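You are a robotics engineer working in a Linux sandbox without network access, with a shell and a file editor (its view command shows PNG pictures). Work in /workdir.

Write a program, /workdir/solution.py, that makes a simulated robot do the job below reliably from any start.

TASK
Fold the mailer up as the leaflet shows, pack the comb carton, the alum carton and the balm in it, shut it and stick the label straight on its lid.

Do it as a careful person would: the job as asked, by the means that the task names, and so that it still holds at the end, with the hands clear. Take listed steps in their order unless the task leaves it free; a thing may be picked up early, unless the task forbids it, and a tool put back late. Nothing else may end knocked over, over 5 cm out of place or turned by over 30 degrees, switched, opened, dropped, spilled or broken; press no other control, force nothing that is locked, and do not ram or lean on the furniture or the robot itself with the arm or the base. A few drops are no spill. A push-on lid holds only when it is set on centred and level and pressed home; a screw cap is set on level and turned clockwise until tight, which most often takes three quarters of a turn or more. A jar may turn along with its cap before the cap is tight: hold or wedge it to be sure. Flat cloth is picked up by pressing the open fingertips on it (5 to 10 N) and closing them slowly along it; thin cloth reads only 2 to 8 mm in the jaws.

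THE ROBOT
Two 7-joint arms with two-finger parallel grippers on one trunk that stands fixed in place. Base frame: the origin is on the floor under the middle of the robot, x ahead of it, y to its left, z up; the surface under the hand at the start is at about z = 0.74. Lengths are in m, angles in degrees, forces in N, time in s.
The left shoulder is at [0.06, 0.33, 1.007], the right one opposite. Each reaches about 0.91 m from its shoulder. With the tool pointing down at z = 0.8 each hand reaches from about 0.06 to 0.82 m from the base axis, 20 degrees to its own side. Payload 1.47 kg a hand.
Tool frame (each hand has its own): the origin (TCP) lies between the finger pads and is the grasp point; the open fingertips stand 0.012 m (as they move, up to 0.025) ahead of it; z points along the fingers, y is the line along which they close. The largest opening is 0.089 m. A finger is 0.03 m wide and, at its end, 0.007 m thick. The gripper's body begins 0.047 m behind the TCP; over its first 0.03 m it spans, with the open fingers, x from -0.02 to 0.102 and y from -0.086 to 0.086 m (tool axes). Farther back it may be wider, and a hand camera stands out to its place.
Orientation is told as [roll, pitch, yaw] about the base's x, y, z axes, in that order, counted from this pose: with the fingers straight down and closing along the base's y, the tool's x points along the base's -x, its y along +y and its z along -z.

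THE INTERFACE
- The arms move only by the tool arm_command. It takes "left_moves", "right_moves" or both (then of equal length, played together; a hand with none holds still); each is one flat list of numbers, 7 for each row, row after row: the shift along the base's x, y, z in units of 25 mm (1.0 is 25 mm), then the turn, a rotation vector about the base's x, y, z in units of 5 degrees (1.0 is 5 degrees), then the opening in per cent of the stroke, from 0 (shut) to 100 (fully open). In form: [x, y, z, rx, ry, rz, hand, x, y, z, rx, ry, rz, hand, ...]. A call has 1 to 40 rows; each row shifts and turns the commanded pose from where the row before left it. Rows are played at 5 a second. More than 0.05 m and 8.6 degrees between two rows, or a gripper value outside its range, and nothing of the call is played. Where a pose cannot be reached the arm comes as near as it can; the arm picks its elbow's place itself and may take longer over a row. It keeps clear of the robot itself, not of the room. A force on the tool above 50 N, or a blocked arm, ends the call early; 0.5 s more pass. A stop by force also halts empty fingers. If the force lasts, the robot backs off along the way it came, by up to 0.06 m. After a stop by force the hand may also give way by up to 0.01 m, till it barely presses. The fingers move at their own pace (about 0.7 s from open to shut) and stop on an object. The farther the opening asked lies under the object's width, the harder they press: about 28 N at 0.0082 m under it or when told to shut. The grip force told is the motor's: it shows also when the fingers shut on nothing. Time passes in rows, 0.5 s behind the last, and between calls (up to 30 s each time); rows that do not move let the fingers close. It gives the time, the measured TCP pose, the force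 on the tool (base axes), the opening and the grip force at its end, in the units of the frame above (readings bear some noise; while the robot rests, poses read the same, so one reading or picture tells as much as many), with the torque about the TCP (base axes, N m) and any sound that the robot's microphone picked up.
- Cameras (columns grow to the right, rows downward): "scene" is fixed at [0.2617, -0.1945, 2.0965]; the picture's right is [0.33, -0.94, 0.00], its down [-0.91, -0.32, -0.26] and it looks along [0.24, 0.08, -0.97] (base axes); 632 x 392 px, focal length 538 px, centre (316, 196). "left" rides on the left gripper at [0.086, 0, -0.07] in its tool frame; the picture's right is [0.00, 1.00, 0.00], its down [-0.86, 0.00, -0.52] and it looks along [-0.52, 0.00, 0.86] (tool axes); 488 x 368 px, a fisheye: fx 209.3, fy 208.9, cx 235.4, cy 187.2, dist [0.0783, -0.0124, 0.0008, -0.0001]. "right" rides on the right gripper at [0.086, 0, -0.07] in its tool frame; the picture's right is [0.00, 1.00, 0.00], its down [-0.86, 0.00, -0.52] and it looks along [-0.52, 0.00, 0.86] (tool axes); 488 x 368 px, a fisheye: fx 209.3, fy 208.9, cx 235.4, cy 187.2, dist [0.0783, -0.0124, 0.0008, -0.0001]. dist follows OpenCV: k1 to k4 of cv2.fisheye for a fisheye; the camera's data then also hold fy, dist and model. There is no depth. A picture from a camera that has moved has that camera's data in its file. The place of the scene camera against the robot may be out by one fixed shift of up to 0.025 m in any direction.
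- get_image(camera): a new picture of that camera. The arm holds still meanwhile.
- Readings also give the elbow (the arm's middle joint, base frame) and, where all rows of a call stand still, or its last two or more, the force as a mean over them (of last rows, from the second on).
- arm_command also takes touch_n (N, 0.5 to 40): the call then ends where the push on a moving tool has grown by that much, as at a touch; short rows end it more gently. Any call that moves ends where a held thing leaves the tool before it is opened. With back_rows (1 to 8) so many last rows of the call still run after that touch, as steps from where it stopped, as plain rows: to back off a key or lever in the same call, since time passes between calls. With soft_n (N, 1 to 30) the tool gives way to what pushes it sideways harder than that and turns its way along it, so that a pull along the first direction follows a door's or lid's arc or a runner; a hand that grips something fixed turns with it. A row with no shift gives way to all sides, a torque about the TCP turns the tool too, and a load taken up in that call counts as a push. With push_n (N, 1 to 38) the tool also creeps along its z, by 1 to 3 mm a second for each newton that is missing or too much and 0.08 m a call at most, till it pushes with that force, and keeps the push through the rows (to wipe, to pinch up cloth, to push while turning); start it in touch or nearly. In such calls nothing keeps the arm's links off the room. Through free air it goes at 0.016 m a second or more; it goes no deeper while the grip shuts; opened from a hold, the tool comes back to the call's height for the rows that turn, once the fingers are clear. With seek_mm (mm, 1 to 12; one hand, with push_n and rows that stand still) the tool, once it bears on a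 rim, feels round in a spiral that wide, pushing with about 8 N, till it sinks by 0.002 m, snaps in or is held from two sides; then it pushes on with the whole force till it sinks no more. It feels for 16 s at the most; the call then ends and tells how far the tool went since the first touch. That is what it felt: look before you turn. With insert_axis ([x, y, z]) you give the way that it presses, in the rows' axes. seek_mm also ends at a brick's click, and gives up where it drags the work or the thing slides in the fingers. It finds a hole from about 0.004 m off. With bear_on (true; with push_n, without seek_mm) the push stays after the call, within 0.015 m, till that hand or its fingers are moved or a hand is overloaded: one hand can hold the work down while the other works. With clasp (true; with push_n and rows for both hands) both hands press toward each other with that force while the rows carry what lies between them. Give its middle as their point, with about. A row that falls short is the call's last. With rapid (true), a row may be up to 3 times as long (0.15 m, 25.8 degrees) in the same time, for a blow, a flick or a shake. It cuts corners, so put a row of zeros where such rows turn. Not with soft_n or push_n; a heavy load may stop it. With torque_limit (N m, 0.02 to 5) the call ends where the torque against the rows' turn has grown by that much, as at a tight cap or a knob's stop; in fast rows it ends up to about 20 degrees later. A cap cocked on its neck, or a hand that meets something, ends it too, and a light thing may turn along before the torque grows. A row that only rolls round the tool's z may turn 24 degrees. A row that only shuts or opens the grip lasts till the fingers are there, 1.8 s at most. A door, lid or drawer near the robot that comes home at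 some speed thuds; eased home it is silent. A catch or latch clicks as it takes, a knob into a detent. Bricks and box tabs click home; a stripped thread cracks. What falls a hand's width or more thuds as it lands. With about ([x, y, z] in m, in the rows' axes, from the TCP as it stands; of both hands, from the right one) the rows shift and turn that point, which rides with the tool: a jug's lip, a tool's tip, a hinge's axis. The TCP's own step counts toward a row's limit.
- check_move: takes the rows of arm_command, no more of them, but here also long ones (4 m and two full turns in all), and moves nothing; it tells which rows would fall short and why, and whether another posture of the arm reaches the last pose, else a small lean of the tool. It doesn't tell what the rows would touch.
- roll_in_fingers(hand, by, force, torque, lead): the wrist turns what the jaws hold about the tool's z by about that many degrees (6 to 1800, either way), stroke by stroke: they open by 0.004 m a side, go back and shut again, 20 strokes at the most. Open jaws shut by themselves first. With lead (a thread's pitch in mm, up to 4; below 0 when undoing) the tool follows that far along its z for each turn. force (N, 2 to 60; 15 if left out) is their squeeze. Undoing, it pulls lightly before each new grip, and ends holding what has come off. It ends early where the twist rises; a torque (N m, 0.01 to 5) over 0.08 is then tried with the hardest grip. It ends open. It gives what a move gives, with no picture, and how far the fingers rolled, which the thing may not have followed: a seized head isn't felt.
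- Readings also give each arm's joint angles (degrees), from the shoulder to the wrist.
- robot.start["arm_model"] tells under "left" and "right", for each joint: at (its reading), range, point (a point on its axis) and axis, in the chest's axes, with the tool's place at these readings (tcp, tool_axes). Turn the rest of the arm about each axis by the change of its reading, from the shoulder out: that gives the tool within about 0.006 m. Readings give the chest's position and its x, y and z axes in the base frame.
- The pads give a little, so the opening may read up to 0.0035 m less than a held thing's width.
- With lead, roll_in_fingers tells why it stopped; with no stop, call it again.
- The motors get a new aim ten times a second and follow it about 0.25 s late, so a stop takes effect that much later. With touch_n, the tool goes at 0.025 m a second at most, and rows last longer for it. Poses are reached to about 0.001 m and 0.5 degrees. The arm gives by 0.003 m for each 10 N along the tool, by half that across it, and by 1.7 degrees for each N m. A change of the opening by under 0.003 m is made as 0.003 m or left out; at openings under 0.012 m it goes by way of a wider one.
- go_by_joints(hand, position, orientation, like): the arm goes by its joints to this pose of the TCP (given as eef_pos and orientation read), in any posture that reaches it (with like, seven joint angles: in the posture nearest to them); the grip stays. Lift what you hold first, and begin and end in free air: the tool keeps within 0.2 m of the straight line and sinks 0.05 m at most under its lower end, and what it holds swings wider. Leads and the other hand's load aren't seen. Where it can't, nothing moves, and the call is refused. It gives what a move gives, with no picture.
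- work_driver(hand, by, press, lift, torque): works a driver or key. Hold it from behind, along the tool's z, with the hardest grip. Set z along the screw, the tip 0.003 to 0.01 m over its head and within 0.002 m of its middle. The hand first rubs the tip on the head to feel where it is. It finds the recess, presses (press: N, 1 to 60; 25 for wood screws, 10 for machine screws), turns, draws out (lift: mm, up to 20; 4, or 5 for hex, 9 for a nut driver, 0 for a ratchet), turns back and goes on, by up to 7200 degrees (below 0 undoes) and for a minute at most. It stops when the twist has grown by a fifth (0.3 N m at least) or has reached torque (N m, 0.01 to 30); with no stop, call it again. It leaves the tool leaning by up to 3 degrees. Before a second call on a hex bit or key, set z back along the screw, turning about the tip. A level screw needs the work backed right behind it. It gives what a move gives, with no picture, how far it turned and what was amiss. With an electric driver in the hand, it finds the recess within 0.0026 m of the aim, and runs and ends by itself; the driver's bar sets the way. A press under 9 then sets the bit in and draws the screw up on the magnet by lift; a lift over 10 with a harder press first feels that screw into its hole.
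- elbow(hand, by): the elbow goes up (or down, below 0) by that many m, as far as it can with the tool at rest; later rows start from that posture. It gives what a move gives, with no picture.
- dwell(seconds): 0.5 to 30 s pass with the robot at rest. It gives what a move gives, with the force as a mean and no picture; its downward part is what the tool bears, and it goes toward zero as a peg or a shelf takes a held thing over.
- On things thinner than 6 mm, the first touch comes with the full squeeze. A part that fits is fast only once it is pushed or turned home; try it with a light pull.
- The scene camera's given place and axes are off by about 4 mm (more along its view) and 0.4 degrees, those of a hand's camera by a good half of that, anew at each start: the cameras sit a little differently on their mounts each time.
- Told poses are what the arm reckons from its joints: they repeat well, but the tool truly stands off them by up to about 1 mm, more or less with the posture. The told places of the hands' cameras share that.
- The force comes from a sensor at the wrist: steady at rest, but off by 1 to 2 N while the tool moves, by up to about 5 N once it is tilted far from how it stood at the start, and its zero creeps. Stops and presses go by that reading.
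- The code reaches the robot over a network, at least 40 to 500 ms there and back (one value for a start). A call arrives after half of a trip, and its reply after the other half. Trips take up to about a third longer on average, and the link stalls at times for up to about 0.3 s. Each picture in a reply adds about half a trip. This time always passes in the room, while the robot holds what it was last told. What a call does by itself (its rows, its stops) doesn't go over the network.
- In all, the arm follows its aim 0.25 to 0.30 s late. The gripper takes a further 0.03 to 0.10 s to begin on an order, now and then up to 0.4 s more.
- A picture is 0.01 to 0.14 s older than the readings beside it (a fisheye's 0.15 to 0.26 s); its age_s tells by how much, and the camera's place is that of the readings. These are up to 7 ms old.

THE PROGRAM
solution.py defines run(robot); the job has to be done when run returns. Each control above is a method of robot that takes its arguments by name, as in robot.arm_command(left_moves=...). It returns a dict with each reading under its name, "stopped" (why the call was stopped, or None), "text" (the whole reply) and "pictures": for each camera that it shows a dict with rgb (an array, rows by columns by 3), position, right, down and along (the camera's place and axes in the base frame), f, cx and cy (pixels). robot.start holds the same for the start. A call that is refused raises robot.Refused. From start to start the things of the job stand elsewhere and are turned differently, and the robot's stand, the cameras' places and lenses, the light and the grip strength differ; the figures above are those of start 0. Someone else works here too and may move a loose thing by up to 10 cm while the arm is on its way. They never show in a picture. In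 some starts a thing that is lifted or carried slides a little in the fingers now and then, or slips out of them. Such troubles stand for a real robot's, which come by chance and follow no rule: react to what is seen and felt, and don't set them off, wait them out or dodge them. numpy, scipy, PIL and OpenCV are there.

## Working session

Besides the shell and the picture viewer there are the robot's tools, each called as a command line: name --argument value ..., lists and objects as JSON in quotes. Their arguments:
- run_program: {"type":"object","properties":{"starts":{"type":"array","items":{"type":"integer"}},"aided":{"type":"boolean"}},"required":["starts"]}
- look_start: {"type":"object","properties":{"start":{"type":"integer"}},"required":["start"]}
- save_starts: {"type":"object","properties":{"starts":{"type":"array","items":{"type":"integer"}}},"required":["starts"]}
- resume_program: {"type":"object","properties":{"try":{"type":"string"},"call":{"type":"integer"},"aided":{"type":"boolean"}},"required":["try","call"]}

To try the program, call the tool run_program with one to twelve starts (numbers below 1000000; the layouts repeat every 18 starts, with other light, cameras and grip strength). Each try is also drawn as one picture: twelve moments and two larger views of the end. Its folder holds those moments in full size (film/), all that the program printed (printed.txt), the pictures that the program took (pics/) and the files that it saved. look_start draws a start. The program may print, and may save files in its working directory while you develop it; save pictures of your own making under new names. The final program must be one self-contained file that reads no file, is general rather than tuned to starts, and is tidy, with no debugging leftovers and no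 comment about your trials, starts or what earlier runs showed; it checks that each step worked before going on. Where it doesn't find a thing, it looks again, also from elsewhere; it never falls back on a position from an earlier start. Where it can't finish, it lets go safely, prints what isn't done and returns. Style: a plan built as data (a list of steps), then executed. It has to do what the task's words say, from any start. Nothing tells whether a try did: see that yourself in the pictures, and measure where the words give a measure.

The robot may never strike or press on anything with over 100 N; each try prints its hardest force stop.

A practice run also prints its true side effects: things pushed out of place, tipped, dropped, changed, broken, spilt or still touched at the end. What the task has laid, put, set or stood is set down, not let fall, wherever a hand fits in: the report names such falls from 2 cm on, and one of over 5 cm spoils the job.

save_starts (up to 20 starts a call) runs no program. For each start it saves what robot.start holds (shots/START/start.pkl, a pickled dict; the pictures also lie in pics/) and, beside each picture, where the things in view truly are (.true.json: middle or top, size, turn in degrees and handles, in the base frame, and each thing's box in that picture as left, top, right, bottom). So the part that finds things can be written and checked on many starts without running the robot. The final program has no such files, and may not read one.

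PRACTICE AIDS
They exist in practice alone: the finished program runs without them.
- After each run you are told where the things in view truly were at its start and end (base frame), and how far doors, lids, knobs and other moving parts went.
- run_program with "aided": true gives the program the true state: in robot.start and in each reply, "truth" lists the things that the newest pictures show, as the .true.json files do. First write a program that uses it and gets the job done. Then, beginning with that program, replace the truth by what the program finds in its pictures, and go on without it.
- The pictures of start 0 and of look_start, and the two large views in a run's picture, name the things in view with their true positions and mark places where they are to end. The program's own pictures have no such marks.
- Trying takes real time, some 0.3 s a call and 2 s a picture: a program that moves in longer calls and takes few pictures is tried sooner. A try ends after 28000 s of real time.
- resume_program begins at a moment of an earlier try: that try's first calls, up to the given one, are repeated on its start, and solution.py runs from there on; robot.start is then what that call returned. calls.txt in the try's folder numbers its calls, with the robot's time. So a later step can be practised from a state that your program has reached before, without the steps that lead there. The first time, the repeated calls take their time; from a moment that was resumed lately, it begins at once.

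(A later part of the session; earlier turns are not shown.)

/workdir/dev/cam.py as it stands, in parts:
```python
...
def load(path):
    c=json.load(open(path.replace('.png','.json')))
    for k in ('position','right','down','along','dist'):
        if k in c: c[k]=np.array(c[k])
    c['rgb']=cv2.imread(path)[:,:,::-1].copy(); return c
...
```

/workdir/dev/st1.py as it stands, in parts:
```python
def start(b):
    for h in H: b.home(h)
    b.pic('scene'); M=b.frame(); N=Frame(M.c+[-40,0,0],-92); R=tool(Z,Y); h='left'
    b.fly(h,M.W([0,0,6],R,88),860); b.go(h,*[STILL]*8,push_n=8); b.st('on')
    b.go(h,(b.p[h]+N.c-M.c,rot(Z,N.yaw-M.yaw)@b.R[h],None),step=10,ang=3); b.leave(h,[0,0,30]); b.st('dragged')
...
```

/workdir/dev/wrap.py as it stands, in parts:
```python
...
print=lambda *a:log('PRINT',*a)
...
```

run_program --starts '[17,3]' --aided true

```text
start 17: the program ran to its end; ended at 453 s after 323 calls; force stops 1, the hardest at 50 N; side effects: order box is still touched; picture: runs/052_start17/film.png
truly, at the start (base frame, m): mailer middle [0.523, 0.006, 0.741], turned -84.0 degrees; comb carton middle [0.725, 0.213, 0.748], turned 43.0 degrees; mailer inside top [0.527, 0.006, 0.743], turned -84.0 degrees; alum carton middle [0.626, 0.296, 0.748], turned 26.0 degrees; balm middle [0.421, 0.208, 0.748], turned -79.0 degrees; label middle [0.534, -0.373, 0.815], turned -97.0 degrees; mailer left inner wall middle [0.505, 0.192, 0.741], turned to -0.0 degrees (shut 90.0, open 0.0); mailer left wall top middle [0.508, 0.157, 0.741], turned to -0.0 degrees (shut 90.0, open 0.0); mailer left outer wall middle [0.512, 0.121, 0.741], turned to -0.0 degrees (shut 90.0, open 0.0); mailer left front ear middle [0.44, 0.097, 0.741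], turned to -0.0 degrees (shut 90.0, open 0.0); mailer left back ear middle [0.587, 0.112, 0.741], turned to 0.0 degrees (shut 90.0, open 0.0); mailer right front ear middle [0.459, -0.1, 0.741], turned to -0.0 degrees (shut 90.0, open 0.0); mailer front wall middle [0.448, -0.002, 0.741], turned to 0.0 degrees (shut 90.0, open 0.0); mailer left lid wing middle [0.662, 0.116, 0.741], turned to 0.0 degrees (shut 90.0, open 0.0); mailer right outer wall middle [0.535, -0.109, 0.741], turned to -0.0 degrees (shut 90.0, open 0.0); mailer right wall top middle [0.539, -0.145, 0.741], turned to -0.0 degrees (shut 90.0, open 0.0)
truly, at the end (base frame, m): mailer middle [0.468, 0.001, 0.741], turned -89.0 degrees; comb carton middle [0.725, 0.213, 0.748], turned 43.0 degrees; mailer inside top [0.472, 0.001, 0.743], turned -89.0 degrees; alum carton middle [0.626, 0.296, 0.748], turned 26.0 degrees; label middle [0.534, -0.373, 0.815], turned -97.0 degrees; mailer back wall middle [0.528, 0.002, 0.769], turned to 57.9 degrees (shut 90.0, open 0.0); mailer front wall middle [0.413, 0.0, 0.772], turned to 70.1 degrees (shut 90.0, open 0.0); mailer left back ear middle [0.526, 0.1, 0.767], turned to -1.2 degrees (shut 90.0, open 0.0); mailer left outer wall middle [0.466, 0.117, 0.742], turned to 0.0 degrees (shut 90.0, open 0.0); mailer left front ear middle [0.412, 0.099, 0.77], turned to -1.0 degrees (shut 90.0, open 0.0); mailer lid middle [0.568, 0.002, 0.832], turned to 0.3 degrees (shut 90.0, open 0.0); mailer left wall top middle [0.465, 0.153, 0.742], turned to -0.2 degrees (shut 90.0, open 0.0); mailer left lid wing middle [0.566, 0.098, 0.831], turned to 0.0 degrees (shut 90.0, open 0.0); mailer right back ear middle [0.529, -0.097, 0.767], turned to -1.2 degrees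 (shut 90.0, open 0.0); mailer right front ear middle [0.415, -0.099, 0.77], turned to -1.0 degrees (shut 90.0, open 0.0); mailer right outer wall middle [0.469, -0.115, 0.741], turned to 0.0 degrees (shut 90.0, open 0.0)
truly, parts that move: mailer left inner wall turns from 90 (shut) to 0 (open) degrees: -0 at the start, -0 to 1.1 on the way, 0.2 at the end; mailer left wall top turns from 90 (shut) to 0 (open) degrees: -0 at the start, -0.9 to -0 on the way, -0.2 at the end; mailer left outer wall turns from 90 (shut) to 0 (open) degrees: -0 at the start, -0.4 to 1 on the way, 0 at the end; mailer left front ear turns from 90 (shut) to 0 (open) degrees: -0 at the start, -1 to 1.4 on the way, -1 at the end; mailer left back ear turns from 90 (shut) to 0 (open) degrees: 0 at the start, -1.3 to 0.1 on the way, -1.2 at the end; mailer right front ear turns from 90 (shut) to 0 (open) degrees: -0 at the start, -1 to -0 on the way, -1 at the end; mailer front wall turns from 90 (shut) to 0 (open) degrees: 0 at the start, 0 to 70.6 on the way, 70.1 at the end; mailer left lid wing turns from 90 (shut) to 0 (open) degrees: 0 at the start, 0 to 0 on the way, 0 at the end

start 3: the program ran to its end; ended at 161 s after 98 calls; force stops 0; side effects: order box flap is still touched; order box left roll is still touched; order box left inner is still touched; picture: runs/052_start3/film.png
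truly, at the start (base frame, m): mailer middle [0.441, 0.086, 0.741], turned 113.0 degrees; comb carton middle [0.573, 0.385, 0.748], turned 21.0 degrees; mailer inside top [0.438, 0.084, 0.743], turned 113.0 degrees; alum carton middle [0.269, 0.343, 0.748], turned 99.0 degrees; balm middle [0.262, 0.252, 0.748], turned 41.0 degrees; label middle [0.348, -0.236, 0.815], turned -127.0 degrees; mailer left outer wall middle [0.487, -0.021, 0.741], turned to -0.0 degrees (shut 90.0, open 0.0); mailer left wall top middle [0.501, -0.054, 0.741], turned to -0.0 degrees (shut 90.0, open 0.0); mailer left back ear middle [0.411, -0.034, 0.741], turned to 0.0 degrees (shut 90.0, open 0.0); mailer left inner wall middle [0.514, -0.086, 0.741], turned to -0.0 degrees (shut 90.0, open 0.0); mailer left front ear middle [0.548, 0.024, 0.741], turned to -0.0 degrees (shut 90.0, open 0.0); mailer left lid wing middle [0.341, -0.06, 0.741], turned to 0.0 degrees (shut 90.0, open 0.0); mailer back wall middle [0.371, 0.056, 0.741], turned to -0.0 degrees (shut 90.0, open 0.0); mailer front wall middle [0.511, 0.115, 0.741], turned to -0.0 degrees (shut 90.0, open 0.0); mailer lid middle [0.303, 0.027, 0.741], turned to -0.0 degrees (shut 90.0, open 0.0); label feeder middle [0.397, -0.273, 0.777], turned -127.0 degrees
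truly, at the end (base frame, m): mailer middle [0.397, 0.101, 0.743], turned 109.0 degrees; comb carton middle [0.573, 0.385, 0.748], turned 21.0 degrees; mailer inside top [0.394, 0.1, 0.745], turned 109.0 degrees; alum carton middle [0.364, 0.395, 0.748], turned 112.0 degrees; balm middle [0.453, 0.37, 0.748], turned 41.0 degrees; label middle [0.348, -0.236, 0.815], turned -127.0 degrees; mailer left inner wall middle [0.459, -0.075, 0.746], turned to -0.1 degrees (shut 90.0, open 0.0); mailer left wall top middle [0.447, -0.042, 0.745], turned to -0.1 degrees (shut 90.0, open 0.0); mailer left outer wall middle [0.436, -0.008, 0.745], turned to 0.4 degrees (shut 90.0, open 0.0); mailer left front ear middle [0.5, 0.033, 0.744], turned to 0.0 degrees (shut 90.0, open 0.0); mailer left back ear middle [0.36, -0.016, 0.744], turned to 0.0 degrees (shut 90.0, open 0.0); mailer left lid wing middle [0.288, -0.038, 0.743], turned to 0.0 degrees (shut 90.0, open 0.0); mailer front wall middle [0.469, 0.126, 0.743], turned to 0.0 degrees (shut 90.0, open 0.0); mailer back wall middle [0.325, 0.076, 0.743], turned to 0.0 degrees (shut 90.0, open 0.0); label feeder middle [0.397, -0.273, 0.777], turned -127.0 degrees; mailer lid middle [0.255, 0.052, 0.742], turned to 0.0 degrees (shut 90.0, open 0.0)
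truly, parts that move: mailer left outer wall turns from 90 (shut) to 0 (open) degrees: -0 at the start, -0 to 0.4 on the way, 0.4 at the end; mailer left wall top turns from 90 (shut) to 0 (open) degrees: -0 at the start, -0.1 to -0 on the way, -0.1 at the end; mailer left back ear turns from 90 (shut) to 0 (open) degrees: 0 at the start, 0 to 0 on the way, 0 at the end; mailer left inner wall turns from 90 (shut) to 0 (open) degrees: -0 at the start, -0.1 to -0 on the way, -0.1 at the end; mailer left front ear turns from 90 (shut) to 0 (open) degrees: -0 at the start, -0 to -0 on the way, 0 at the end; mailer left lid wing turns from 90 (shut) to 0 (open) degrees: 0 at the start, 0 to 0 on the way, 0 at the end; mailer back wall turns from 90 (shut) to 0 (open) degrees: -0 at the start, -0 to -0 on the way, 0 at the end; mailer front wall turns from 90 (shut) to 0 (open) degrees: -0 at the start, -0 to -0 on the way, 0 at the end
```

```bash
cd /workdir/dev; ./last 2 200 | grep -v "held thing"
```

```text
# 052_start17
  found label [1,0,0]
  38 <0 survey @0 [524,5,-84] err [1.2,-0.9,-0.1]
  mounts [-0.14,3.24,-4.64,0.0,0.17,0.12] [-1.08,0.84,1.53,-0.05,-0.46,0.39] stations [440,0] [490,0] [465,0]
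  aside balm [420,274]
  68 steered [194.2,-0.2,-0.2] R[0,2,3] [456,8,-95] err [0.4,1.0,0.2]
  72 steered [197.0,0.5,-0.1] R[-3,0,4] [448,3,-93] err [0.1,0.3,0.2]
  76 steered [198.1,1.0,-0.2] R[-1,0,4] [445,1,-92] err [-0.3,0.6,0.5]
  steer 1 1 to [440,0,-90] via [442,3,-87] got [445,1,-92]
  82 <1 bring_to @38 [444,-1,-91] err [-0.1,0.3,0.6]
   stop 90 stopped in row 4 (left hand): the force on the tool passed its limit at 50 N (the readings
  NEED 90 stopped in row 4 (left hand): the force on the tool passed its limit at 50 N (the readings are from after the stop); the commanded pose is now the measured one < push:663 go:650 move:596 pla
     l [444,13,769] [0,-12,-92] F [0,0,2] w 0.0 q [23,22,14,129,10,23,115]
     r [441,-198,824] [0,0,98] F [0,0,0] w 88.7 q [31,1,-12,142,1,36,101]
     ['stops so far: 1, the hardest at 50 N']
PRINT Trying to start the back wall's crease: stopped in row 4 (left hand): the force on the tool passed its limit at 50 N (the readings are from after the stop); the commanded pose is now the measure
  125 look 145/0 [447,-4,-92] err [-0.4,-1.4,0.2] bw=14/14
  125 <2 start_back_wall @82 [447,-4,-92] err [-0.4,-1.4,0.2]
  150 look 196/0 [447,-4,-92] err [0.7,-1.3,-0.1] bw=64/65
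  150 <3 fold_back_wall @125 [447,-4,-92] err [0.7,-1.3,-0.1]
  169 steered [187.9,-1.5,-0.0] R[0,-2,3] [469,0,-83] err [0.8,1.1,0.2] bw=61/61
  173 steered [188.5,-1.6,-0.1]  [488,1,-89] err [0.7,1.1,-0.2]
  steer 1 1 to [490,0,-90] via [468,-2,-91] got [488,1,-89]
  179 <4 bring_to @150 [488,0,-89] err [0.6,0.3,-0.2]
  193 tipped T [488.0,0.0,-89.0]  [487,0,-89] err [-0.5,-0.1,-0.1] bw=58/60 tilt10
  203 look 84/4 [494,0,-88] err [2.1,0.6,0.3] fw=16/16
  210 look 162/0 [502,-3,-83] err [0.3,-2.1,0.1] fw=43/45
  210 <5 start_front_wall @179 [502,-3,-83] err [0.3,-2.1,0.1]
  NEED 212 a hand fell short of its pose < ease_off:672 go:650 move:596 play:612
     l [491,25,771] [-1,-12,-89] F [0,0,-1] w 0.0 q [23,26,10,121,12,29,113]
     r [475,-196,1004] [0,-15,90] F [0,0,0] w 0.0 q [4,-10,6,123,17,66,94]
     ['stops so far: 1, the hardest at 50 N']
PRINT Trying to fold the front wall up: a hand fell short of its pose.
  235 look 102/0 [499,-2,-82] err [2.2,-1.1,0.7]
  243 look 203/0 [508,0,-80] err [0.7,-1.4,0.0] fw=71/71 lfe=-1/-19
  243 <6 fold_front_wall @210 [508,0,-80] err [0.7,-1.4,0.0] lfe=-1/-19
  263 look 197/15 [485,11,-96] err [-0.2,-0.0,-0.0] rfe=-1/-19
  263 steered [198.9,-0.2,0.4] R[0,1,3] [485,11,-96] err [-0.2,-0.0,-0.0] rfe=-1/-19
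  267 look 191/15 [484,11,-96] err [-0.6,-0.5,-0.1] rfe=-1/-19
  267 steered [209.0,2.4,0.4] R[-2,0,3] [484,11,-96] err [-0.6,-0.5,-0.1] rfe=-1/-19
  271 look 184/15 [484,10,-96] err [-0.5,0.1,0.0] rfe=-1/-20
  271 steered [220.2,6.3,0.7] R[-1,0,3] [484,10,-96] err [-0.5,0.1,0.0] rfe=-1/-20
  steer 1 1 to [465,0,-90] via [486,0,-85] got [484,10,-96]
  285 look 246/9 [485,9,-96] err [0.1,-0.7,-0.1] lfe=-1/-17
  293 look 210/2 [474,2,-88] err [0.2,-1.7,0.4] lfe=-1/-20
  293 steered [-184.4,-1.4,-0.5] L[-1,1,3] [474,2,-88] err [0.2,-1.7,0.4] lfe=-1/-20
  297 look 215/4 [470,1,-88] err [0.9,-2.2,-0.1] lfe=-1/-20
  297 steered [-183.9,-0.9,-0.2] L[-2,2,3] [470,1,-88] err [0.9,-2.2,-0.1] lfe=-1/-20
  301 look 215/6 [467,0,-89] err [0.8,-1.1,-0.3] lfe=-1/-20
  301 steered [-183.8,-1.0,-0.3] L[0,0,4] [467,0,-89] err [0.8,-1.1,-0.3] lfe=-1/-20
  steer -1 -1 to [465,0,-90] via [475,5,-93] got [467,0,-89]
  307 look 237/6 [467,0,-89] err [0.5,-0.5,-0.2] lfe=-1/-15
  307 <7 bring_to @243 [467,0,-89] err [0.5,-0.5,-0.2] lfe=-1/-15
  315 look 262/8 [466,1,-89] err [0.4,-0.1,-0.2] lfe=-1/-20
  321 look 210/2 [467,2,-89] err [0.2,1.1,-0.1] lfe=-1/-19 rfe=-1/-12
  NEED 322 a hand fell short of its pose < fly:693 go:650 move:596 play:612
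     l [474,25,769] [0,-12,-89] F [-4,3,19] w 38.1 q [24,24,10,125,14,26,112]
     r [540,-171,977] [-22,26,-132] F [1,-1,0] w 0.0 q [151,-89,-58,81,106,-95,-175]
     ['right hand out of reach, approached as far as the arm can: row 24 (row 24: joint 6, 7 at its end (1 is at the shoulder); short by 0.004 m and 5.0 degrees)', 'stops so far: 1, the hardest at 50 
PRINT Trying to turn the right back ear in: a hand fell short of its pose.
  NEED 323 a hand fell short of its pose < shift:653 go:650 move:596 play:612
     l [474,25,769] [0,-12,-89] F [-5,3,20] w 38.1 q [24,24,10,125,14,26,112]
     r [538,-176,984] [-22,26,-132] F [0,0,0] w 0.0 q [151,-88,-57,81,107,-95,-175]
     ['right hand out of reach, approached as far as the arm can: row 1 (row 1: joint 6, 7 at its end (1 is at the shoulder); short by 0.021 m and 0.0 degrees)', 'stops so far: 1, the hardest at 50 N'
 self.shift(-distance * self.aim.R[:, 2])
    ~~~~~~~~~~^^^^^^^^^^^^^^^^^^^^^^^^^^^^^^
  File "solution.py", line 653, in shift
    self.go(self.aim.plus(shift), **options)
    ~~~~~~~^^^^^^^^^^^^^^^^^^^^^^^^^^^^^^^^^
  File "solution.py", line 650, in go
    self.rig.move({self: poses}, **options)
    ~~~~~~~~~~~~~^^^^^^^^^^^^^^^^^^^^^^^^^^
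  File "solution.py", line 596, in move
    del waypoints[:self.play(dict(zip(paths, zip(*waypoints[:40]))), options)]
                   ~~~~~~~~~^^^^^^^^^^^^^^^^^^^^^^^^^^^^^^^^^^^^^^^^^^^^^^^^^
  File "solution.py", line 612, in play
    need(pushing or not astray, "a hand fell short of its pose")
    ~~~~^^^^^^^^^^^^^^^^^^^^^^^^^^^^^^^^^^^^^^^^^^^^^^^^^^^^^^^^
  File "solution.py", line 1631, in need
    _need(c,m)
    ~~~~~^^^^^
  File "solution.py", line 30, in need
    raise Trouble(complaint)
<run_path>.Trouble: a hand fell short of its pose

# 052_start3
  found label [1,-2,1]
  38 <0 survey @0 [441,86,114] err [0.3,0.1,0.5]
  mounts [-1.27,2.64,-3.4,0.08,-0.56,0.47] [0.24,1.23,-5.54,-0.03,-0.27,0.53] stations [320,110] [455,50] [405,75]
  NEED 46 the fingers missed the alum carton < clear_the_way:1039 g:1634 set_aside:1325 pick_up:1308
     l [269,337,771] [0,-12,99] F [0,0,0] w 27.2 q [15,-24,-14,177,-33,33,-49]
     r [420,-114,1004] [0,-15,90] F [0,0,0] w 0.0 q [35,-16,-10,130,13,60,110]
     []
PRINT Trying to lay the mailer square to the robot: the fingers missed the alum carton.
  aside alum carton [364,394]
  aside balm [452,370]
PRINT Trying to lay the mailer square to the robot: arm_command was refused: row 1 steps farther than a row can; nothing moved.
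  NEED 98 a hand fell short of its pose < shift:653 go:650 move:596 play:612
     l [454,-60,758] [0,0,113] F [0,0,0] w 82.0 q [28,34,18,108,-16,40,-12]
     r [422,-110,1004] [0,-15,90] F [0,0,0] w 0.0 q [34,-15,-8,129,13,60,110]
     ['left hand out of reach, approached as far as the arm can: row 1 (row 1: the arm would meet the other arm; short by 0.024 m and 0.0 degrees)']
 self.shift(-distance * self.aim.R[:, 2])
    ~~~~~~~~~~^^^^^^^^^^^^^^^^^^^^^^^^^^^^^^
  File "solution.py", line 653, in shift
    self.go(self.aim.plus(shift), **options)
    ~~~~~~~^^^^^^^^^^^^^^^^^^^^^^^^^^^^^^^^^
  File "solution.py", line 650, in go
    self.rig.move({self: poses}, **options)
    ~~~~~~~~~~~~~^^^^^^^^^^^^^^^^^^^^^^^^^^
  File "solution.py", line 596, in move
    del waypoints[:self.play(dict(zip(paths, zip(*waypoints[:40]))), options)]
                   ~~~~~~~~~^^^^^^^^^^^^^^^^^^^^^^^^^^^^^^^^^^^^^^^^^^^^^^^^^
  File "solution.py", line 612, in play
    need(pushing or not astray, "a hand fell short of its pose")
    ~~~~^^^^^^^^^^^^^^^^^^^^^^^^^^^^^^^^^^^^^^^^^^^^^^^^^^^^^^^^
  File "solution.py", line 1631, in need
    _need(c,m)
    ~~~~~^^^^^
  File "solution.py", line 30, in need
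    raise Trouble(complaint)
<run_path>.Trouble: a hand fell short of its pose
```

```bash
cd /workdir/dev; sed -n 1,60p mock.py | cut -c1-260; sed -n 316,323p ../runs/052_start17/calls.txt; python - <<'E'
import pickle,numpy as np
S=pickle.load(open('/workdir/shots/17/start.pkl','rb')); m=S['arm_model']['right']
for k,v in m.items(): print(k,v)
E
```

```text
"""kinematic dry run of solution.py: mock.py starts.. ; reports reach, joint limits and nearness to feeder/leaflet/other arm"""
import sys,os,pickle,json,numpy as np,runpy,traceback,collections
sys.path.insert(0,'/workdir/dev'); import geo
from scipy.spatial.transform import Rotation as Rot
import warnings,tempfile; warnings.simplefilter('ignore'); os.chdir(tempfile.mkdtemp()); G={}; exec(compile(open('/workdir/solution.py').read(),'solution.py','exec'),G)
D=np.diag([-1.,1,-1]); ARM={h:geo.Arm(h) for h in('left','right')}
class Mock:
    class Refused(Exception): pass
    def __init__(s,n):
        s.start=pickle.load(open(f'/workdir/shots/{n}/start.pkl','rb')); s.T={}; s.W=collections.OrderedDict(); s.calls=0; s.t=0; s.pics=0
        for c in ('scene','left','right'):
            for t in json.load(open(f'/workdir/shots/{n}/pics/000_{c}.true.json'))['things']: s.T[t['name']]=t
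        s.p={h:np.array(s.start[h+'_eef_pos']) for h in ARM}; s.R={h:Rot.from_euler('xyz',s.start[h+'_orientation'],degrees=True).as_matrix()@D for h in ARM}
        s.q={h:np.array(s.start[h+'_joint angles']) for h in ARM}; s.w={h:88.8 for h in ARM}; s.F={h:np.zeros(3) for h in ARM}
    def warn(s,k,v):
        f=[x.name for x in traceback.extract_stack() if x.filename=='solution.py' and x.name not in('g','go','move','call','run','carry_out','shift','<lambda>','_look2')]; k='/'.join(f[-3:])+' '+k; s.W[k]=max(s.W.get(k,-1e9),round(v))
    def caps(s,h):
        p,R,P,Ax=ARM[h].fk(s.q[h]); top=p-R[:,2]*0.247; k=P[4]+Ax[4]*np.dot(P[3]-P[4],Ax[4])*0.55
        return np.vstack([np.c_[np.linspace(a,b,6),[r]*6] for a,b,r in [(P[1],P[3],.065),(P[3],k,.06),(k,P[4],.05),(P[4],top,.058),(top,p-R[:,2]*0.15,.045)]])
    def check(s,h):
        q,e=ARM[h].ik(s.p[h],s.R[h],s.q[h],20); s.q[h]=q
        if e>1.5e-3: q,e=ARM[h].ik(s.p[h],s.R[h],q,60); s.q[h]=q
        if e>2e-3: s.warn(h[0]+' IK j'+str(np.minimum(q-ARM[h].lim[:,0],ARM[h].lim[:,1]-q).argmin()+1),e*1000)
        C=geo.cloud(s.w[h])[0][::5]@s.R[h].T+s.p[h]*1000
        t=s.T['label']; L=G['Frame'](t['centre'][0]*1000,t['centre'][1]*1000,t['yaw']).local(C); d=np.max([abs(L[:,0])-60,abs(L[:,1]-61)-59,L[:,2]-75],0).min()
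        if d<5: s.warn(h[0]+' feeder',5-d)
        job=G.get('JOB')
        if job and job.room is not None:
            for z0 in (0,50,100,150):
                k=(C[:,2]-740>=z0)&(C[:,2]-740<z0+50)&(C[:,0]>600)&(C[:,1]>-200)
                if k.any() and job.room.grid.at(job.room.clear,C[k]-np.outer(C[k,2]-740,[.55,0,0])).min()<5: s.warn(h[0]+' leaflet',z0)
        if C[:,2].min()<737: s.warn(h[0]+' table',740-C[:,2].min())
        a,c=s.caps('left'),s.caps('right'); d=1000*(np.linalg.norm(a[:,None,:3]-c[None,:,:3],axis=2)-a[:,None,3]-c[None,:,3]).min()
        if d<5: s.warn('arms',5-d)
        if job and job.mailer.get('back',0)>20 and any(f.name in('fly',) for f in traceback.extract_stack()):
            M=G['MAILER']; C=geo.cloud(s.w[h])[0][::3]@s.R[h].T+s.p[h]*1000
            for (n,R,t,f) in zip(M.panels,*M.placed(job.mailer),M.faces):
                d=(((C-t)@R)@f[:,:3].T-f[:,3]).max(1).min()
                if d<3: s.warn(f'{h[0]} hits {n}',3-d)
    def reply(s,**k):
        s.calls+=1; r=dict(stopped=None,text='',time=s.t,**k); job=G.get('JOB')
        for h in ARM:
            w=s.w[h]; fr=[f for f in traceback.extract_stack()]; names=[f.name for f in fr]
            if 'pick_up' in names and h=='left': w=max(w,[f for f,_ in traceback.walk_stack(sys._getframe()) if f.f_code.co_name=='pick_up'][0].f_locals['good'].width-1)
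            elif job and h=='left' and getattr(job.hands[-1].carries,'width',0): w=job.hands[-1].carries.width-1
            elif w==0 and ('grip_front_wall' in names or 'crease_flap' in names): w=2.5
            elif w==0 and 'roll_side' in names: w=11
            r.update({h+'_eef_pos':s.p[h].tolist(),h+'_orientation':Rot.from_matrix(s.R[h]@D).as_euler('xyz',degrees=True).tolist(),h+'_opening':w/1000,h+'_contact_force':s.F[h].tolist(),h+'_joint angles':s.q[h].tolist(),h+'_elbow':ARM[h].fk(s.q[h])[2][3].toli
        return r
    def arm_command(s,left_moves=None,right_moves=None,push_n=None,insert_axis=None,**k):
        rows={h:np.reshape(m,(-1,7)) for h,m in(('left',left_moves),('right',right_moves)) if m}
        for i in range(len(next(iter(rows.values())))):
            s.t+=.2
            for h,m in rows.items():
                r=m[i]; assert np.linalg.norm(r[:3])<=2.001 and np.linalg.norm(r[3:6])<=1.72 and 0<=r[6]<=100,r
                s.p[h]=s.p[h]+r[:3]*.025; s.R[h]=Rot.from_rotvec(r[3:6]*5,degrees=True).as_matrix()@s.R[h]; s.w[h]=r[6]*.888; s.F[h]=-np.array(insert_axis)*push_n if push_n else np.zeros(3)
                if np.abs(r[:6]).max()>1e-6: s.check(h)
        return s.reply()
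    def go_by_joints(s,hand,position,orientation,like):
        s.p[hand]=np.array(position); s.R[hand]=Rot.from_euler('xyz',orientation,degrees=True).as_matrix()@D; s.q[hand]=ARM[hand].ik(s.p[hand],s.R[hand],like)[0]; return s.reply()
316 439.2 s arm_command
317 440.2 s arm_command
318 442.3 s arm_command
319 443.4 s dwell
320 443.6 s get_image
321 443.9 s get_image
322 452.0 s arm_command
323 452.8 s arm_command
at [61.64, -22.6, -22.82, 119.79, -8.66, 81.29, -138.23]
range [[-175.0, 175.0], [-116.0, 118.0], [-175.0, 175.0], [-3.0, 181.0], [-175.0, 175.0], [-95.0, 178.0], [-175.0, 175.0]]
point [[0.06, -0.33, 0.0], [0.06, -0.33, 0.0], [0.0065, -0.4291, 0.2705], [0.0457, -0.3994, 0.2891], [0.3147, -0.175, 0.313], [0.3147, -0.175, 0.313], [0.3714, -0.1244, 0.216]]
axis [[0.0, 0.0, 1.0], [-0.88, 0.475, 0.0], [-0.1825, -0.3381, 0.9232], [-0.6411, 0.7528, 0.149], [0.7376, 0.6581, -0.1514], [-0.6657, 0.7462, 0.0002], [-0.0001, 0.0002, -1.0]]
slides [False, False, False, False, False, False, False]
tcp [0.3714, -0.1244, 0.0662]
tool_axes [[-1.0, 0.0005, 0.0001], [0.0005, 1.0, 0.0002], [-0.0001, 0.0002, -1.0]]
```

```bash
cd /workdir/dev; wc -l src/*.py; cat src/p0_geometry.py src/p1_shapes.py
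```

```text
  174 src/p0_geometry.py
  110 src/p1_shapes.py
  172 src/p2_vision.py
  102 src/p3_room.py
  152 src/p4_motion.py
  148 src/p5_job.py
  183 src/p6_prepare.py
  235 src/p7_fold.py
   87 src/p8_pack.py
  141 src/p9_close.py
   62 src/pz_plan.py
 1566 total
"""Fold a flat mailer into a box, pack three goods in it, shut it and label it.

Lengths are in mm and angles in degrees. The mailer's own frame has its origin on
the table under the middle of its floor: u runs to the right along the walls, v
toward the lid and z up. A side is -1 (left) or +1 (right), for hands and panels.
"""
import re
from typing import Callable, NamedTuple

import cv2
import numpy as np
from scipy.spatial.transform import Rotation

LEFT, RIGHT = SIDES = (-1, 1)
X, Y, Z = np.eye(3)
TABLE = 740.0                        # height of the table in the base frame
CARD = 3.0                           # thickness of the mailer's board
FLOOR_V = 43.5                       # half depth of its floor
WALL_TOP = 68.2                      # height of its double side walls
LID_TOP = 66.5                       # and of its shut lid
DOWN = np.diag([-1.0, 1.0, -1.0])    # tool axes at orientation [0, 0, 0]


class Trouble(Exception):
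    """Something did not go as planned; the step may be tried again."""


def need(condition, complaint):
    if not condition:
        raise Trouble(complaint)


# ---------------------------------------------------------------- geometry

def sin(angle):
    return np.sin(np.radians(angle))


def cos(angle):
    return np.cos(np.radians(angle))


def wrap(angle):
    return (angle + 180) % 360 - 180


def bearing(vector):
    return np.degrees(np.arctan2(vector[1], vector[0]))


def heading(angle):
    return np.array([cos(angle), sin(angle), 0.0])


def unit(vector):
    vector = np.asarray(vector, float)
    return vector / np.maximum(np.linalg.norm(vector, axis=-1, keepdims=True), 1e-12)


def rot(axis, angle):
    x, y, z = unit(axis)
    k = np.array([[0, -z, y], [z, 0, -x], [-y, x, 0]])
    return np.eye(3) + sin(angle) * k + (1 - cos(angle)) * k @ k


def turned(spin):
    return rot(spin, np.linalg.norm(spin))


def span(first, last, step=5):
    return np.linspace(first, last, int(abs(last - first) / step) + 2)


def ramp(x, *knots):
    """Piecewise linear function through the (x, y) knots."""
    return np.interp(x, *zip(*knots))


class Pose(NamedTuple):
    """A hand's tool centre point, its axes (as columns) and its opening."""
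    p: np.ndarray
    R: np.ndarray
    w: float

    def plus(self, shift):
        return self._replace(p=self.p + shift)

    def opened(self, w):
        return self._replace(w=w)


def between(start, end):
    """The shift and the rotation vector that lead from one pose to another."""
    return end.p - start.p, Rotation.from_matrix(end.R @ start.R.T).as_rotvec(degrees=True)


class Frame:
    """A frame that lies on the table."""

    def __init__(self, x, y, yaw):
        self.origin, self.yaw, self.R = np.array([x, y, TABLE]), yaw, rot(Z, yaw)

    def point(self, local):
        return self.origin + np.asarray(local, float) @ self.R.T

    def local(self, point):
        return (point - self.origin) @ self.R

    def __call__(self, pose):
        return Pose(self.point(pose.p), self.R @ pose.R, pose.w)

    def relative(self, pose):
        return Pose(self.local(pose.p), self.R.T @ pose.R, pose.w)


class Crease:
    """A fold line through `origin`; its panel runs `out` at angle 0 and folds toward `up`."""

    def __init__(self, origin, out, up=Z):
        self.origin, self.out, self.up = np.array(origin, float), unit(out), unit(up)
        self.axis = np.cross(self.out, self.up)

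    def along(self, angle):
        return cos(angle) * self.out + sin(angle) * self.up

    def inward(self, angle):
        return cos(angle) * self.up - sin(angle) * self.out

    def at(self, angle, radius, outside=CARD / 2):
        """A point beside the panel, on its outer face unless told otherwise."""
        return self.origin + radius * self.along(angle) - outside * self.inward(angle)

    def swing(self, angle, point):
        return self.origin + rot(self.axis, angle) @ (point - self.origin)


def tool(back, camera):
    """Tool axes from the direction fingertips-to-wrist and the side that the camera is on."""
    z = -unit(back)
    x = unit(camera - z * (z @ camera))
    return np.array([x, np.cross(z, x), z]).T


def leaning(angle, toward, camera):
    return tool(cos(angle) * Z + sin(angle) * toward, camera)


def slanted(side, outward, frontward, camera):
    """A tool whose wrist lies out to one side of the mailer and toward its front."""
    return turned([frontward, side * outward, 0]) @ tool(Z, camera)


def fingers_ahead(w):
    """How far the fingertips stand ahead of the tool centre point at this opening."""
    return np.sqrt(55 ** 2 - (w / 2 - 9) ** 2) - 29.9


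def tips_at(point, R, w=0.0, spot=(0, 0, 0)):
    """The pose that puts a spot of the fingertips (tool axes, from their middle) at a point."""
    return Pose(np.asarray(point, float) - R @ (np.asarray(spot) + fingers_ahead(w) * Z), R, w)


def leading_corner(R, w, direction):
    """The spot of the fingertips that comes first when they move in this direction."""
    return np.clip(30 * (direction @ R), -1, 1) * [15, w / 2 + 7, 0]


def blade(R, point, normal):
    """The pose in which the shut fingers just touch a plane from behind."""
    corners = np.array([[x, y, z] for x in (-15, 15)
                        for y, z in ((-7, 0), (7, 0), (-13, -11), (13, -11))])
    return tips_at(point - normal * (corners @ R.T @ normal).max(), R)


# ---------------------------------------------------------------- shapes

class Panel(NamedTuple):
    """A convex flat piece; it hinges on its parent `crease` mm from the origin along `out`."""
    outline: list
    parent: object = None
    out: np.ndarray = X
    crease: float = 0.0


def mailer_panels():
    def across(half):
        return half + [(-u, v) for u, v in half[::-1]]

    def strip(u0, v0, u1, v1):
        return [(u0, -v0), (u1, -v1), (u1, v1), (u0, v0)]

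    ear = [(80, 47), (116, 47), (118.5, 50), (118.5, 92), (95, 107), (80, 107)]
    wing = [(72.2, 112), (90, 115), (103, 122), (116, 133), (128, 148), (128, 167), (72.2, 187)]
    panels = {
        "floor": Panel(across([(83.2, -FLOOR_V), (83.2, FLOOR_V)])),
        "front": Panel(across([(80, -FLOOR_V), (80, -110)]), "floor", -Y, FLOOR_V),
        "back": Panel(across([(80, FLOOR_V), (80, 108.6)]), "floor", Y, FLOOR_V),
        "lid": Panel(across([(73, 108.6), (73, 193)]), "back", Y, 108.6),
        "flap": Panel(across([(68, 192.1), (68, 236), (62, 248), (50, 253)]), "lid", Y, 192.1),
    }
    for s in SIDES:
        for name, outline, parent, crease in (
                ("front ear", [(u, -v) for u, v in ear], "front", 80),
                ("back ear", ear, "back", 80),
                ("wing", wing, "lid", 72.2),
                ("outer", strip(83.2, 45, 148.2, 45), "floor", 83.2),
                ("top", strip(148.2, 41.5, 155.2, 41.5), ("outer", s), 148.2),
                ("inner", strip(155.2, 41.5, 218.5, 38.3), ("top", s), 155.2)):
            panels[name, s] = Panel([(s * u, v) for u, v in outline], parent, s * X, crease)
    return panels


class Shape:
    """Hinged panels. A state is a dict of "x", "y", "yaw", "z" and each panel's fold."""

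    def __init__(self, panels, thickness, spacing):
        self.panels, self.thickness = panels, thickness
        self.faces, self.middles, rims = [], [], []
        for index, panel in enumerate(panels.values()):
            corners = np.array([(u, v, 0) for u, v in panel.outline], float)
            middle = corners.mean(0) + thickness / 2 * Z
            faces = [(*Z, thickness), (*-Z, 0)]
            for a, b in zip(corners, np.roll(corners, 1, 0)):
                tangent = unit(b - a)
                normal = np.cross(tangent, Z)
                normal *= np.sign(normal @ (a - middle))
                faces.append((*normal, normal @ a))
                count = max(1, round(np.linalg.norm(b - a) / spacing))
                rims += [(index, *(a + (b - a) * (k + 0.5) / count + z * Z), *tangent)
                         for k in range(count) for z in (0, thickness)]
            self.faces.append(np.array(faces))
            self.middles.append(middle)
        rims = np.array(rims)
        self.owner, self.rim, self.tangent = rims[:, 0].astype(int), rims[:, 1:4], rims[:, 4:]

    def placed(self, state):
        """Each panel's rotation and shift in the base frame."""
        frames = {None: (rot(Z, state["yaw"]),
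                         np.array([state["x"], state["y"], TABLE + state.get("z", 0)]))}
        for name, panel in self.panels.items():
            R, t = frames[panel.parent]
            if state.get(name):
                fold = rot((panel.out[1], -panel.out[0], 0), state[name])
                hinge = panel.out * panel.crease + self.thickness / 2 * Z
                R, t = R @ fold, t + R @ (hinge - fold @ hinge)
            frames[name] = R, t
        return [np.array([frames[name][k] for name in self.panels]) for k in (0, 1)]

    def points(self, state, which=slice(None)):
        R, t = self.placed(state)
        owner = self.owner[which]
        return np.einsum("nij,nj->ni", R[owner], self.rim[which]) + t[owner]

    def hit(self, placed, eye, rays):
        """Which of the rays from the eye meet a panel."""
        met = np.zeros(len(rays), bool)
        for R, t, faces in zip(*placed, self.faces):
            normals = faces[:, :3] @ R.T
            rate = rays @ normals.T + 1e-12
            reach = (faces[:, 3] - normals @ (eye - t)) / rate
            enter = np.where(rate < 0, reach, 0).max(1)
            met |= enter < np.where(rate > 0, reach, np.inf).min(1)
        return met

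    def contour(self, state, view, everywhere=False):
        """The rim points on the silhouette: their indices, places, tangents and outward normals."""
        R, t = placed = self.placed(state)
        points = self.points(state)
        tangents = np.einsum("nij,nj->ni", R[self.owner], self.tangent)
        middles = (np.einsum("nij,nj->ni", R, self.middles) + t)[self.owner]
        rays = unit(points - view.eye)
        outward = unit(np.cross(tangents, rays))
        outward *= np.sign((outward * (points - middles)).sum(1))[:, None]
        keep = np.flatnonzero(view.shows(view.project(points)) | everywhere)
        for pixels in (0.01, 1.5, 3):
            beside = rays[keep] + outward[keep] * pixels / view.f[0]
            keep = keep[~self.hit(placed, view.eye, beside)]
        return keep, points[keep], tangents[keep], outward[keep]


MAILER = Shape(mailer_panels(), CARD, 6)
LABEL = Shape({"label": Panel([(-38, -22), (38, -22), (38, 22), (-38, 22)])}, 0.1, 3)
```

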